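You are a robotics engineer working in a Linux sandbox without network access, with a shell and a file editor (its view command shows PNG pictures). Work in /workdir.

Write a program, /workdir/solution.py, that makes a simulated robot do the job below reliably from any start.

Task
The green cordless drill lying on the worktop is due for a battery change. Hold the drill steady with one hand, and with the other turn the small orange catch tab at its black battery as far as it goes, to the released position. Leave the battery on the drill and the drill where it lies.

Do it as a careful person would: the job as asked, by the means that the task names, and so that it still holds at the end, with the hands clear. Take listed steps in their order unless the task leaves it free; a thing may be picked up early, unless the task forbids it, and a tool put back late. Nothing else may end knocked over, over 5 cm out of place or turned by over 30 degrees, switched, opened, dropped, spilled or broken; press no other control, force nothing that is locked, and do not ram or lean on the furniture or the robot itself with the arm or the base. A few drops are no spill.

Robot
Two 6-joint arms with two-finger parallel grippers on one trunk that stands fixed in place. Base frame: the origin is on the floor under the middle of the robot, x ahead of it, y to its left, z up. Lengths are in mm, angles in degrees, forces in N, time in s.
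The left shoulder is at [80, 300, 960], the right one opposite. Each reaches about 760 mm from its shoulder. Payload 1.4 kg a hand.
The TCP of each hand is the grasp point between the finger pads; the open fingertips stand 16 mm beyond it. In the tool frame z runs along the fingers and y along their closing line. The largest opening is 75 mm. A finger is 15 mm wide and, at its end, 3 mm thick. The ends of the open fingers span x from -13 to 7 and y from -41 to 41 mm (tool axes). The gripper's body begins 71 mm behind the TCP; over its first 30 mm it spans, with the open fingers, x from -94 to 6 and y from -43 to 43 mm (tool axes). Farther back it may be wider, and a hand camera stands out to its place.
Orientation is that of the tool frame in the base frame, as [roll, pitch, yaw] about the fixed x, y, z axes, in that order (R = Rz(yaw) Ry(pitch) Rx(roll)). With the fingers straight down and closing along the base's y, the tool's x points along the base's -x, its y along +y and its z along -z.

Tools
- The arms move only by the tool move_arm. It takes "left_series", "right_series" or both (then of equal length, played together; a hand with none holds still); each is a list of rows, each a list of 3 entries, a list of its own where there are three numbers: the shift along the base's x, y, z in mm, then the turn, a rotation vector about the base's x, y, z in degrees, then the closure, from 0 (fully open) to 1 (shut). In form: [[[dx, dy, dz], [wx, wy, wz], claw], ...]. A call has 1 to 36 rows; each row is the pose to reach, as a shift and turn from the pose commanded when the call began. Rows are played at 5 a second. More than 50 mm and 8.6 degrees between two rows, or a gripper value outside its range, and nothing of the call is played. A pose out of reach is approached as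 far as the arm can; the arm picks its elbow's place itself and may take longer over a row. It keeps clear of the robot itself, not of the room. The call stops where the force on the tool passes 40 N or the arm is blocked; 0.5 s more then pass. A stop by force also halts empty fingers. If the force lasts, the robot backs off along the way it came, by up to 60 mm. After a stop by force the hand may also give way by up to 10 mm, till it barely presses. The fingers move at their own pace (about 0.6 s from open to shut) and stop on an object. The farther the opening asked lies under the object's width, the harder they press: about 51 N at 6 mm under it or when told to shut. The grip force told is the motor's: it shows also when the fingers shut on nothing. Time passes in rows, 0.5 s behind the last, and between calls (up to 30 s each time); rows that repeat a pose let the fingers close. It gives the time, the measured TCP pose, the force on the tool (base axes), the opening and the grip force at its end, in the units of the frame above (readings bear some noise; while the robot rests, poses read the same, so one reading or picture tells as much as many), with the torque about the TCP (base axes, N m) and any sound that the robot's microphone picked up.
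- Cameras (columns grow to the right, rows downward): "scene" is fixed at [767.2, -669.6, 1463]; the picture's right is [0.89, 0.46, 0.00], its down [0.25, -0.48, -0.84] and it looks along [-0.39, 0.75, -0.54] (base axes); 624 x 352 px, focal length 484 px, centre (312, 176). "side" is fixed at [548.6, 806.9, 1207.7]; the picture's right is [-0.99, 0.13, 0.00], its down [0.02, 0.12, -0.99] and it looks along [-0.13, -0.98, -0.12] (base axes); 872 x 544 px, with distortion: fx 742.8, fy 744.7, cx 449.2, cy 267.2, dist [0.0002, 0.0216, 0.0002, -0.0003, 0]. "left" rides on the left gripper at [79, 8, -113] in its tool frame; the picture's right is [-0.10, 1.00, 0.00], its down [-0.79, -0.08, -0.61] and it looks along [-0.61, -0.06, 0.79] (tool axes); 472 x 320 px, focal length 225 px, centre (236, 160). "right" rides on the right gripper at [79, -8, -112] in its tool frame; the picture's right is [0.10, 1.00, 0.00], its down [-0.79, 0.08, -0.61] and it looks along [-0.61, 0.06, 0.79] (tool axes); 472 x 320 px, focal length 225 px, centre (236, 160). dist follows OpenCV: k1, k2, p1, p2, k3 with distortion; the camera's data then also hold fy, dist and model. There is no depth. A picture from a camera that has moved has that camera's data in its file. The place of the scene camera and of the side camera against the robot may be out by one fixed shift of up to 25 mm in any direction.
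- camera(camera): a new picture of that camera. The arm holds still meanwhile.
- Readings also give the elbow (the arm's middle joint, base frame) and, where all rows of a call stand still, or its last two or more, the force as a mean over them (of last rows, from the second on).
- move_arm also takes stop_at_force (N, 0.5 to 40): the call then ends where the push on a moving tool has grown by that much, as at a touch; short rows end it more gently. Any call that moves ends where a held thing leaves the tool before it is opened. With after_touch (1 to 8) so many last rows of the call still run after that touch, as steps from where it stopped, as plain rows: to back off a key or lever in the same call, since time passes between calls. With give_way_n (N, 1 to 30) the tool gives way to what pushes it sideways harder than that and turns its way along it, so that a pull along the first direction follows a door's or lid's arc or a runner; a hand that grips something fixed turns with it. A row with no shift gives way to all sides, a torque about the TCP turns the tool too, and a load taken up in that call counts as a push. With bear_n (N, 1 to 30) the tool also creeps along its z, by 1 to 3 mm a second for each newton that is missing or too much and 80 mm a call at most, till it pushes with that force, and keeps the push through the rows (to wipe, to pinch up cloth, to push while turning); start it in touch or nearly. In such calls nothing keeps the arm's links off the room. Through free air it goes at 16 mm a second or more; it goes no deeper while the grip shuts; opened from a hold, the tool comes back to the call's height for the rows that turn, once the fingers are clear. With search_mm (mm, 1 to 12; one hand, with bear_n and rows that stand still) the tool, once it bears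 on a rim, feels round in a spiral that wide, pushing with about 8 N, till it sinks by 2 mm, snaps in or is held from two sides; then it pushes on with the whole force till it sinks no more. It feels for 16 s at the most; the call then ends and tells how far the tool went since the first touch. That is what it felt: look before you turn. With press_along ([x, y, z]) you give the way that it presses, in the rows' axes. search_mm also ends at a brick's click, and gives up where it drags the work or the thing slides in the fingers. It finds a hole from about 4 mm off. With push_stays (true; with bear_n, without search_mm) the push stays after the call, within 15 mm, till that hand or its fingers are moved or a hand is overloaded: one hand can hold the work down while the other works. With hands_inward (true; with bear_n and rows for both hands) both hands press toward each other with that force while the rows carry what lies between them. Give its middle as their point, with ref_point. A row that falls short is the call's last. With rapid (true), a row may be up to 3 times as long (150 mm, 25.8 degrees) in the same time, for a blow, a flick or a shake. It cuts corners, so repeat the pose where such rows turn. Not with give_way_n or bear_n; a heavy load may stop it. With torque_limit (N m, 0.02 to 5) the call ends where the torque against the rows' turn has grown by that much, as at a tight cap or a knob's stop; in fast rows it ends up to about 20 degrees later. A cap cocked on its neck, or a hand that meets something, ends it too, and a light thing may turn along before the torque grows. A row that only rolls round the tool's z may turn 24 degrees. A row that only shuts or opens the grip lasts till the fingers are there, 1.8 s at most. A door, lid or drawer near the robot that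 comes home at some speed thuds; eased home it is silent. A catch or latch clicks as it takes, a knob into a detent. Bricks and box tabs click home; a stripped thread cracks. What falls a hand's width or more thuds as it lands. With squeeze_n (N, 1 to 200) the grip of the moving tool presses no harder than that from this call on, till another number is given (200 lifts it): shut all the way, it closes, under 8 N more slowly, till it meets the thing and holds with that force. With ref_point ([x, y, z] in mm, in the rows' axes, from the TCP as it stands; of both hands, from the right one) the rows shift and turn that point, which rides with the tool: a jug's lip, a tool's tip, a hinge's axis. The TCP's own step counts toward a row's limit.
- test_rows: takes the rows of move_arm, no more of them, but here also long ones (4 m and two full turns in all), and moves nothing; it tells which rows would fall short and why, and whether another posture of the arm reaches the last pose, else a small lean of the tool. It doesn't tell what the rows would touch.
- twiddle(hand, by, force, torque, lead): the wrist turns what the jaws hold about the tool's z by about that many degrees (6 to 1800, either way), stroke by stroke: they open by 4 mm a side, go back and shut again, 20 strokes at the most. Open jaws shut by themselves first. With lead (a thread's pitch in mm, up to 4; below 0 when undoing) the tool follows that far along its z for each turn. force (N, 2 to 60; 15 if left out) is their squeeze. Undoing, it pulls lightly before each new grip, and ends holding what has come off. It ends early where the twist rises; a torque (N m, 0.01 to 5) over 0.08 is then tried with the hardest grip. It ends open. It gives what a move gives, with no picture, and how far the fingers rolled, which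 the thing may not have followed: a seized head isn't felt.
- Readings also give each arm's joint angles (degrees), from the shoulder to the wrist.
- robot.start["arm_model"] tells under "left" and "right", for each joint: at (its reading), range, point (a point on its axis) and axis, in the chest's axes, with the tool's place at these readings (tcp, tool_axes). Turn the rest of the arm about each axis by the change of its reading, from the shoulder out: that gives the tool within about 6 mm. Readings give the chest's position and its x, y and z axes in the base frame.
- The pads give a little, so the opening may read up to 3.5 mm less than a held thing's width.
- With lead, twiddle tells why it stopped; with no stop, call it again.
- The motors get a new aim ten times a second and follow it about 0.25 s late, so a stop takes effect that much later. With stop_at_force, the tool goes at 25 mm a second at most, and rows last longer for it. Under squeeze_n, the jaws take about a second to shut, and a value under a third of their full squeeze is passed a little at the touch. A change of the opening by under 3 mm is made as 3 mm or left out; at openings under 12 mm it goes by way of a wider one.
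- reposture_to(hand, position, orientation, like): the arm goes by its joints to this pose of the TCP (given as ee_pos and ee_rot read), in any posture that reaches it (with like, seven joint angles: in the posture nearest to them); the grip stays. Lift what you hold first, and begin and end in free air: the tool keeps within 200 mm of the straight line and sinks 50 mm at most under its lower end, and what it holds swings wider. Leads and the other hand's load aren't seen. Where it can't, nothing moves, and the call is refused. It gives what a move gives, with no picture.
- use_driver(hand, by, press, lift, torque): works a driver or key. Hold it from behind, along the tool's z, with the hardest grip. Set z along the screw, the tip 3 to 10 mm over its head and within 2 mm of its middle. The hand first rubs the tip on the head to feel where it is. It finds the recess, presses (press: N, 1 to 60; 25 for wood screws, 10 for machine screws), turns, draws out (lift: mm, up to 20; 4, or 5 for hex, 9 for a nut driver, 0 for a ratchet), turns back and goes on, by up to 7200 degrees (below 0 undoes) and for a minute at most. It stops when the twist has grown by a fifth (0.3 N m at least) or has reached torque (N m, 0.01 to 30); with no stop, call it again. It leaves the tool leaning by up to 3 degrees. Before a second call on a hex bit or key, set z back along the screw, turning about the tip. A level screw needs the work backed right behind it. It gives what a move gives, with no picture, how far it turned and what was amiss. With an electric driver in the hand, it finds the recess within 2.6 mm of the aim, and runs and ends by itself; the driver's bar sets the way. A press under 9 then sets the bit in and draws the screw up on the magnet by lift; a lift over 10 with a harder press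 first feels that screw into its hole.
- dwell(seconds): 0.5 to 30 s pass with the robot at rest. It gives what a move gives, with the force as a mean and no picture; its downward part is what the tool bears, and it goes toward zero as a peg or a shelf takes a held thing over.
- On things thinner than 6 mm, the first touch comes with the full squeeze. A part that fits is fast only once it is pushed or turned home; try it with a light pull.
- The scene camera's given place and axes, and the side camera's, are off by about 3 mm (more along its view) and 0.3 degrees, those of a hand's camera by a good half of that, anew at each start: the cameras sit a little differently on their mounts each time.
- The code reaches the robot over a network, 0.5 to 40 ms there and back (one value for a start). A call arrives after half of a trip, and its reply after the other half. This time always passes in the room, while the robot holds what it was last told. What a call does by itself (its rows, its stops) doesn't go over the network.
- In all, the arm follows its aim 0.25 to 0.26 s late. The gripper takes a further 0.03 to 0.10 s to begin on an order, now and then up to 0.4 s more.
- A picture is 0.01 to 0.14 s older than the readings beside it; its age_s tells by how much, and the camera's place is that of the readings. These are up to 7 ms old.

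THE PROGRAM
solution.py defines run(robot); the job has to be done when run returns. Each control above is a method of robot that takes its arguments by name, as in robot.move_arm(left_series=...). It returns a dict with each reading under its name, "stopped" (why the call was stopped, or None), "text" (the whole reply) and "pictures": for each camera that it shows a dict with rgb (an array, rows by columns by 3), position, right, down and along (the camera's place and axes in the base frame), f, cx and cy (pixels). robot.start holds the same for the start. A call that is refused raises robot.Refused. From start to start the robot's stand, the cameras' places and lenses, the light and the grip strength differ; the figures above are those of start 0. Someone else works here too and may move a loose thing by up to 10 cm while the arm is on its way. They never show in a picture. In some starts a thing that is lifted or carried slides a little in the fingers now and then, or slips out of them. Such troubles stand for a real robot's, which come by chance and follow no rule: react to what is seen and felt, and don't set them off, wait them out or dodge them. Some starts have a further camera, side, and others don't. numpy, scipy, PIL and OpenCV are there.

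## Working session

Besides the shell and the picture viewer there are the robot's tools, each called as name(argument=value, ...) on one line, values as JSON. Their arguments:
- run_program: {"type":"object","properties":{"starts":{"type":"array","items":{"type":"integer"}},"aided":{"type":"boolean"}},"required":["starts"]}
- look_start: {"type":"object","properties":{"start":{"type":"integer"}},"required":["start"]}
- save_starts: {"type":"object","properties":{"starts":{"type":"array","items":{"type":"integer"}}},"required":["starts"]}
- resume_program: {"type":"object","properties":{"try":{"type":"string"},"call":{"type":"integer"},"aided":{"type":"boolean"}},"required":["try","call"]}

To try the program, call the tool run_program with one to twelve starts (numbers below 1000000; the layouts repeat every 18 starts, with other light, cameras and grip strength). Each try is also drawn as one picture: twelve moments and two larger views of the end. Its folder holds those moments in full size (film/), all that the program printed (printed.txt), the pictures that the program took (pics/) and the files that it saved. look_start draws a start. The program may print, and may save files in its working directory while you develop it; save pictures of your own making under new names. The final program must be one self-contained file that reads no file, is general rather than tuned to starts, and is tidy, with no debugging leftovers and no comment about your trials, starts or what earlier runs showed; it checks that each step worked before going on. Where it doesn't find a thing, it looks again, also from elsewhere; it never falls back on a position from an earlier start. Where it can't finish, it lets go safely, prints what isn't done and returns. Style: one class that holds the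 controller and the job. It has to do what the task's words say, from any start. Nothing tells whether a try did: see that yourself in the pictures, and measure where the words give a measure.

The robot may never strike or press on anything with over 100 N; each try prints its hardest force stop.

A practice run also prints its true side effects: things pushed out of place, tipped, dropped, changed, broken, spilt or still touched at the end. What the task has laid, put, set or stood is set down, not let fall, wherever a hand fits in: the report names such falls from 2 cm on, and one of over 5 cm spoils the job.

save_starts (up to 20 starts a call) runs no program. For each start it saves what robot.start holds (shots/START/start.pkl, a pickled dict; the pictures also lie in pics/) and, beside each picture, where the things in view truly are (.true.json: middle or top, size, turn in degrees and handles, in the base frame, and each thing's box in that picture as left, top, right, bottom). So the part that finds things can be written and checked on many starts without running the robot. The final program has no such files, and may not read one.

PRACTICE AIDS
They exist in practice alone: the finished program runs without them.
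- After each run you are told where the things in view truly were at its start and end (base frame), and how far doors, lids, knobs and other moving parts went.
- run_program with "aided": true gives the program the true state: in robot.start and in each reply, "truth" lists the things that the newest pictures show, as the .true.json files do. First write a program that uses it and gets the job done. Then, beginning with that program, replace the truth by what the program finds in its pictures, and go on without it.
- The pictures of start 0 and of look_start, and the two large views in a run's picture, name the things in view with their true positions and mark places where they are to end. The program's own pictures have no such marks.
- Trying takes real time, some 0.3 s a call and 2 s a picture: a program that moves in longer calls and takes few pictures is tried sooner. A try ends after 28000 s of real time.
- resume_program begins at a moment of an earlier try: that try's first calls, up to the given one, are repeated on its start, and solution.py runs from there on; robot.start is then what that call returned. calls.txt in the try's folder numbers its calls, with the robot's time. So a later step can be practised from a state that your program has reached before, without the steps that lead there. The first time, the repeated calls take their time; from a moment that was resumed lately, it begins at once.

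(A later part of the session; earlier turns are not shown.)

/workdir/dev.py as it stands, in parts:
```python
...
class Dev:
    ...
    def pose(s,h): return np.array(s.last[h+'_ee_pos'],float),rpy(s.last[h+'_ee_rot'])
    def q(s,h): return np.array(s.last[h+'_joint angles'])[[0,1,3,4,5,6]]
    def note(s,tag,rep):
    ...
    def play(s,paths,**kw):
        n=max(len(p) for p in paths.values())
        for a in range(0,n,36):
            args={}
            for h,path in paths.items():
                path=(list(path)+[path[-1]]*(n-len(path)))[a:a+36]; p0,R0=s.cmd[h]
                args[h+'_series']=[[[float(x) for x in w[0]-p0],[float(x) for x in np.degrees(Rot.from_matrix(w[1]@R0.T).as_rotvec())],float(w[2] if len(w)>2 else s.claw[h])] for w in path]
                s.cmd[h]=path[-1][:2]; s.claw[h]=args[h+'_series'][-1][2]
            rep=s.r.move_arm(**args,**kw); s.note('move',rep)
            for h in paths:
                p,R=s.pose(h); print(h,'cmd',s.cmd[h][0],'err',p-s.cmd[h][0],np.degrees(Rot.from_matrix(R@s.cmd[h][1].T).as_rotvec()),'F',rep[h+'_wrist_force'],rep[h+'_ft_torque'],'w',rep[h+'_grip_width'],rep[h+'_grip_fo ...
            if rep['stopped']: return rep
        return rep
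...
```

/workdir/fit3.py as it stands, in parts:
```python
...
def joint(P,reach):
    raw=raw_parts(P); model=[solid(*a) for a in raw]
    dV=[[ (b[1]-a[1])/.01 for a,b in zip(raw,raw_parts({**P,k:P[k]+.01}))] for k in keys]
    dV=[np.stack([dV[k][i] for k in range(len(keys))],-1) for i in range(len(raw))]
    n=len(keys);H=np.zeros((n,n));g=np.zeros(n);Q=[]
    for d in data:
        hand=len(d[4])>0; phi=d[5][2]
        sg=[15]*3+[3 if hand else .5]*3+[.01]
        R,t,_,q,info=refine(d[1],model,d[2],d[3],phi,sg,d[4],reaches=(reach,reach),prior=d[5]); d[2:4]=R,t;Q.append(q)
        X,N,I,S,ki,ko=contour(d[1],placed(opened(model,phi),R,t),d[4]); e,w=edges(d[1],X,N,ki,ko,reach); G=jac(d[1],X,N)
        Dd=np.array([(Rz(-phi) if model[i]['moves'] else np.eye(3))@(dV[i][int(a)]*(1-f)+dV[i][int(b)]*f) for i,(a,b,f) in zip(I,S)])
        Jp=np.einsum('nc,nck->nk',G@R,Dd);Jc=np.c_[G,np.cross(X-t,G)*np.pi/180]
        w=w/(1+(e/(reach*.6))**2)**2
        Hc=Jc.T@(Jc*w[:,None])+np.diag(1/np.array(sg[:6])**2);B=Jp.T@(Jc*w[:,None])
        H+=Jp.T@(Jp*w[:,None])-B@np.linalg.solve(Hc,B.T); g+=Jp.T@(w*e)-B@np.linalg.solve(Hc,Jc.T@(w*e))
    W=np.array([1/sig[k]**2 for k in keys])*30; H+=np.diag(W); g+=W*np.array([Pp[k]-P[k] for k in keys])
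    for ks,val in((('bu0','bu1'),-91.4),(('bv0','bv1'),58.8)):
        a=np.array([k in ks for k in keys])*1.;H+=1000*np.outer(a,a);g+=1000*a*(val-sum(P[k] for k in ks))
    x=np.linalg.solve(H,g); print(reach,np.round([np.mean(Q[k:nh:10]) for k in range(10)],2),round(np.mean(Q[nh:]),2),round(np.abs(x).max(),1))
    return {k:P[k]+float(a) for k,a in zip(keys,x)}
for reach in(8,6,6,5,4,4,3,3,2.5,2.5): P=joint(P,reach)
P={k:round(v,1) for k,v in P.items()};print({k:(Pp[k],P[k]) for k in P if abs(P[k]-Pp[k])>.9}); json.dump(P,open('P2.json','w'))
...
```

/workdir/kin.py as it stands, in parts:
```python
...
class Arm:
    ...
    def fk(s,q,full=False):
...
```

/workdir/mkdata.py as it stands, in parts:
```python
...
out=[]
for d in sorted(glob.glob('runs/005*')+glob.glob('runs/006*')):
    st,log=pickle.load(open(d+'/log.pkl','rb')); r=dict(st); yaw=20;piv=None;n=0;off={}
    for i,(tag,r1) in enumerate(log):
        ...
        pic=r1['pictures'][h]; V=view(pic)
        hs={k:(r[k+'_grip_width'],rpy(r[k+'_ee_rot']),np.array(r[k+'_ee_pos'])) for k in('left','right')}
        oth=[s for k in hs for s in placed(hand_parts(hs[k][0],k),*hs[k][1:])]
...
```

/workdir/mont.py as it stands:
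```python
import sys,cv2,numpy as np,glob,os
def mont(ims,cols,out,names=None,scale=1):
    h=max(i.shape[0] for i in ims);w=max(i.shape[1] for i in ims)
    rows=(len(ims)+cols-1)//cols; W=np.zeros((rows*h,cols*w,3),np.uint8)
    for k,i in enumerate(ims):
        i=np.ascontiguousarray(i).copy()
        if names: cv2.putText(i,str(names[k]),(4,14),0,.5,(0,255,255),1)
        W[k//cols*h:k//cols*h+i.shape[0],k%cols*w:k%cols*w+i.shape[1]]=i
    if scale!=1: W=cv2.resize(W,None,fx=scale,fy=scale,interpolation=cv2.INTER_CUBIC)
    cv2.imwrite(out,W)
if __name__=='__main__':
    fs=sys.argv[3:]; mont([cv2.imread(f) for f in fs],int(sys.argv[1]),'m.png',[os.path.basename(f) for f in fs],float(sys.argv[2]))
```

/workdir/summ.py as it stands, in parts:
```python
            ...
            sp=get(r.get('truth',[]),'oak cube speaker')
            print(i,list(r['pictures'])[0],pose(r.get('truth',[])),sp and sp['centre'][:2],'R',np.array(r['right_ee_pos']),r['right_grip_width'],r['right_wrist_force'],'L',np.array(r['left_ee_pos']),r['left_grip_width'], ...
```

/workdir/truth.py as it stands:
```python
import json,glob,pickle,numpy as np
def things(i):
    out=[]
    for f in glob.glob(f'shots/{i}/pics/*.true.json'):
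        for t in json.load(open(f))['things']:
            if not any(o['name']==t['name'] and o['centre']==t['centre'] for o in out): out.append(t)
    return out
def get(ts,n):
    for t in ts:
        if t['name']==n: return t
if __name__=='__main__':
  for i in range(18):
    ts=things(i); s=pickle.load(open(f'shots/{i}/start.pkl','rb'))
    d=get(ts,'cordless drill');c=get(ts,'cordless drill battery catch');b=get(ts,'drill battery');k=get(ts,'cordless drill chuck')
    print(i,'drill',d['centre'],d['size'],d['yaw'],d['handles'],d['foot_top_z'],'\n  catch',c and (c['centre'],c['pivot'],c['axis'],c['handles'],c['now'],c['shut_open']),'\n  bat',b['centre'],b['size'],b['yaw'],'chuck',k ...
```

View /workdir/m.png

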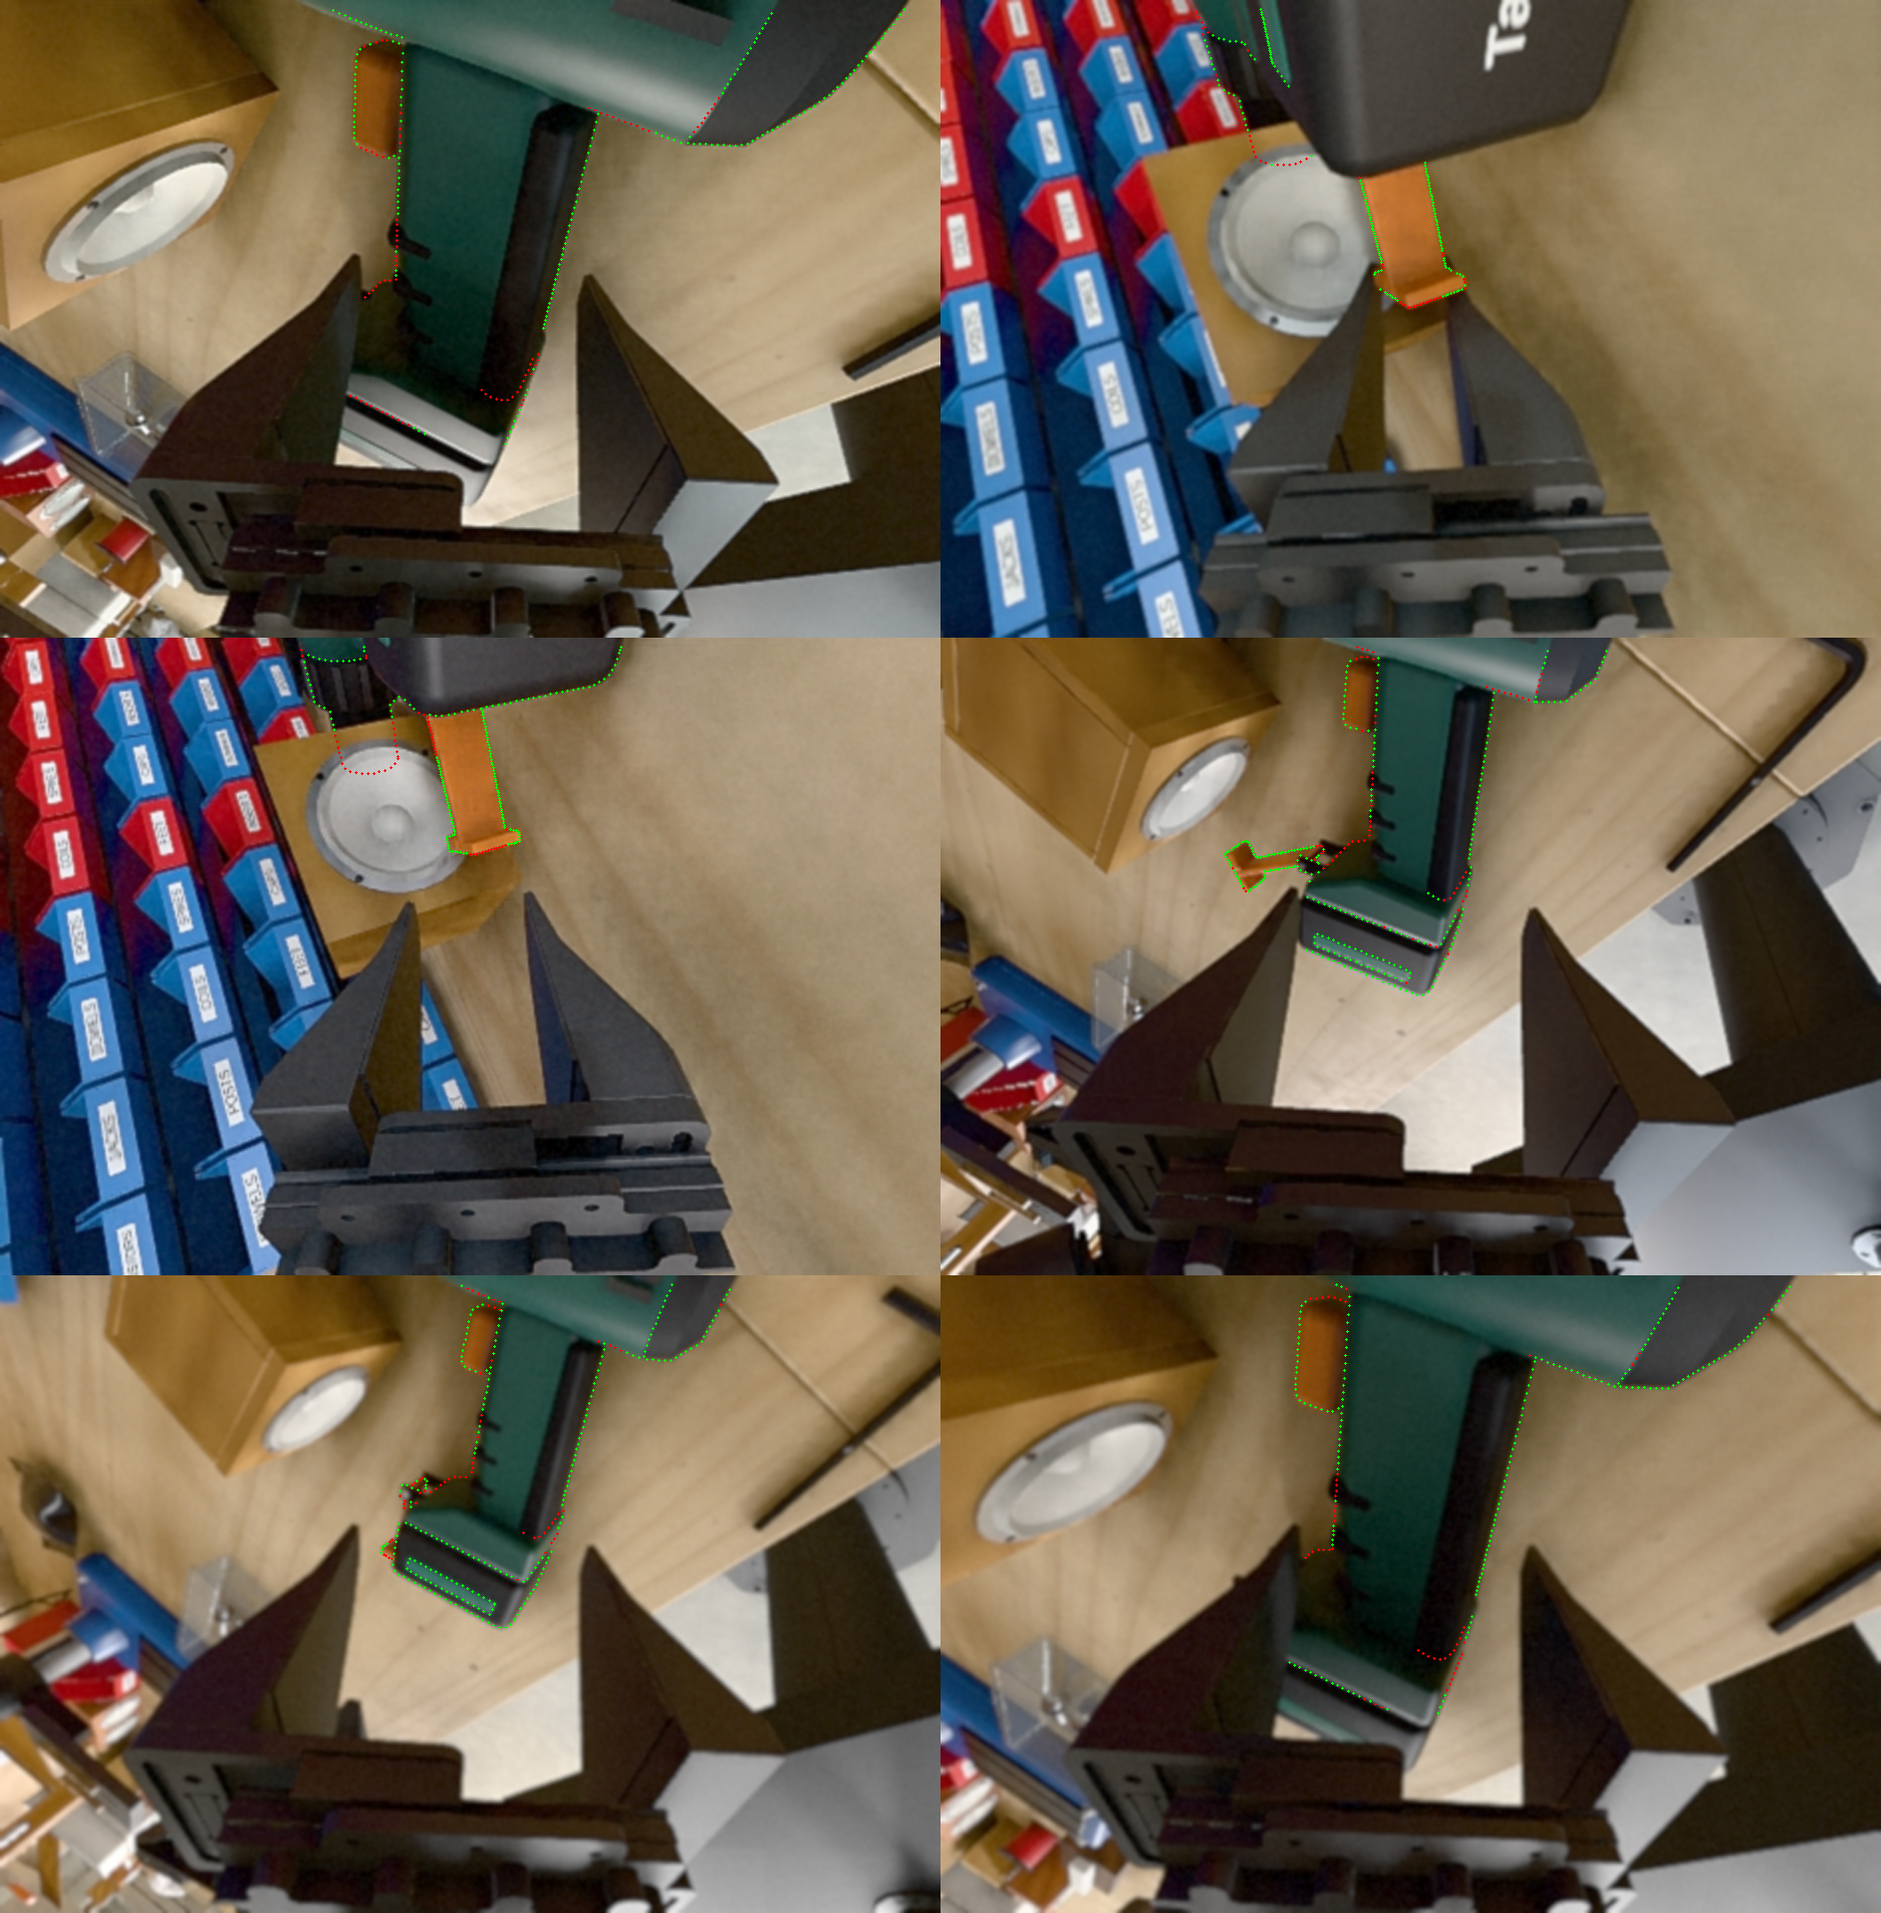

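```bash
cd /workdir && sed -i 's/x=np.linalg.solve(H,g); print/x=.6*np.linalg.solve(H,g); print/; s/P=json.load(open(.P.json.))/P=json.load(open("P2.json"))/; s/for reach in(8,6,6,5,4,4,3,3,2.5,2.5)/for reach in(4,4,3,3,3,2.5,2.5)/' fit3.py && python3 fit3.py && cat P2.json && cat > stiff.py <<'E'
import re,glob,pickle,numpy as np
from kin import *
np.set_printoptions(precision=2,suppress=True,linewidth=200)
rows=[]
for d in sorted(glob.glob('runs/006*')):
    st,log=pickle.load(open(d+'/log.pkl','rb')); arms={h:Arm(st,h) for h in('left','right')}
    L=[l for l in open(d+'/log.txt') if ' cmd ' in l]; mv=[r for t,r in log if t=='move']; out=[]
    for l in L:
        h=l.split()[0]; v=[np.array(x.replace(',',' ').split(),float) for x in re.findall(r'\[([-\d., e]+)\]',l)]
        r=next(r for r in mv if np.allclose(r[h+'_wrist_force'],v[3]) and np.allclose(r[h+'_ft_torque'],v[4]))
        q=np.array(r[h+'_joint angles'])[[0,1,3,4,5,6]]; p,R,P,A=arms[h].fk(q,True)
        J=np.vstack([np.cross(A,p-P).T/1000,A.T]); dq=np.linalg.solve(J,np.r_[v[1]/1000,np.radians(v[2])]); tau=J.T@np.r_[v[3],v[4]]
        out.append((dq,tau)); 
        if h=='right' and r[h+'_grip_width']<60: JR=J
        if h=='left' and r[h+'_grip_width']<25: JL=J
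    dq=np.array([o[0] for o in out]);tau=np.array([o[1] for o in out]); rows.append((dq,tau))
    k=(dq*tau).sum(0)/(dq*dq).sum(0); print(d,k,np.array([np.corrcoef(dq[:,i],tau[:,i])[0,1] for i in range(6)]),np.degrees(np.abs(dq).max(0)))
dq=np.vstack([r[0] for r in rows]);tau=np.vstack([r[1] for r in rows]);k=(dq*tau).sum(0)/(dq*dq).sum(0)
for J in(JR,JL): print((J@np.diag(1/k)@J.T)[:3,:3]*1000)
E
python3 stiff.py
```

```text
4 [0.81 0.87 0.76 0.78 0.89 0.91 0.9  0.85 0.85 0.83] 0.83 0.2
4 [0.81 0.87 0.77 0.79 0.89 0.91 0.9  0.86 0.85 0.83] 0.83 0.1
3 [0.81 0.87 0.77 0.78 0.89 0.91 0.9  0.86 0.85 0.83] 0.83 0.1
3 [0.81 0.87 0.77 0.78 0.89 0.91 0.91 0.86 0.85 0.83] 0.83 0.1
3 [0.81 0.87 0.77 0.79 0.89 0.91 0.91 0.85 0.85 0.83] 0.83 0.1
2.5 [0.81 0.87 0.77 0.78 0.89 0.91 0.9  0.84 0.85 0.83] 0.83 0.1
2.5 [0.81 0.87 0.77 0.78 0.89 0.91 0.9  0.85 0.85 0.83] 0.83 0.1
{}
{"bu0": -80.1, "bu1": -11.4, "bv0": 15.5, "bv1": 43.3, "br": 7.7, "su0": -75.0, "su1": -17.3, "sv0": 30.6, "sv1": 39.0, "sw": 28.7, "fu0": -83.7, "fu1": -11.6, "fv1": 6.4, "fv2": 2.7, "fu2": -37.9, "fv0": -10.3, "fu3": -81.6, "fw": 25.6, "hb0": -67.9, "hf0": -42.7, "hb1": -57.9, "hf1": -36.0, "hw": 11.4, "kb0": -77.7, "kb1": -65.6, "kf0": -74.3, "kf1": -65.6, "kw": 12.0, "av": -132.0, "c0": -108.2, "cr0": 17.7, "c1": -101.7, "cr1": 26.5, "g0": -91.5, "gr0": 29.4, "gr1": 28.0, "gr2": 28.8, "gr3": 27.5, "g4": 25.1, "gr4": 22.2, "r1": 47.3, "rr": 24.8, "rr1": 24.6, "q1": 85.5, "qr": 17.4, "qr1": 17.4, "tu0": -24.0, "tu1": -17.1, "tv0": -96.2, "tv1": -76.9, "tw": 4.8, "lu": 1.7, "lw0": 8.6, "lw1": 8.8, "xu0": -12.2, "xu1": 13.1, "xv0": 52.8, "xv1": 56.1, "xw": 8.5, "yv0": 51.1, "pw": 13.7, "pu": 2.9}runs/006_start1 [-23.78  26.17  68.69   3.52  15.89   5.03] [-0.17  0.47  0.63  0.09  0.5   0.58] [0.66 1.29 1.19 1.51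 1.49 2.2 ]
runs/006_start2 [-22.04  28.58  83.1   25.13  18.09  11.49] [-0.28  0.45  0.77  0.26  0.45  0.54] [0.8  1.23 1.26 1.18 1.65 1.26]
runs/006_start3 [-17.18  17.9   63.22   4.36   8.16   7.27] [0.11 0.39 0.51 0.01 0.42 0.45] [0.51 1.51 1.34 1.19 1.18 1.88]
runs/006_start4 [ -5.66  21.71 108.63 -11.19  33.32  15.86] [ 0.01  0.43  0.85 -0.3   0.75  0.71] [0.47 1.2  1.23 1.03 2.31 1.38]
runs/006_start5 [-13.35  16.08  85.44  10.04  18.37   3.93] [0.06 0.3  0.64 0.23 0.63 0.28] [0.81 0.94 1.51 2.52 1.51 1.6 ]
runs/006_start6 [-6.12 23.25 60.95 18.78 30.56  6.8 ] [0.09 0.36 0.54 0.26 0.75 0.43] [1.13 1.83 1.42 2.32 3.08 1.74]
runs/006_start7 [12.4  32.27 83.69 15.47 21.35  8.43] [0.13 0.58 0.83 0.34 0.73 0.67] [0.78 1.25 1.42 2.57 2.43 3.18]
runs/006_start8 [-15.84  14.46  81.06  -2.91  36.18  12.94] [-0.18  0.18  0.77 -0.02  0.71  0.61] [0.72 1.24 1.58 0.86 1.95 1.29]
[[ -2.51  12.04   2.36]
 [ 12.04 -12.23   1.46]
 [  2.36   1.46  11.58]]
[[ -3.39 -11.63   2.02]
 [-11.63 -22.86  -0.85]
 [  2.02  -0.85  15.73]]
```

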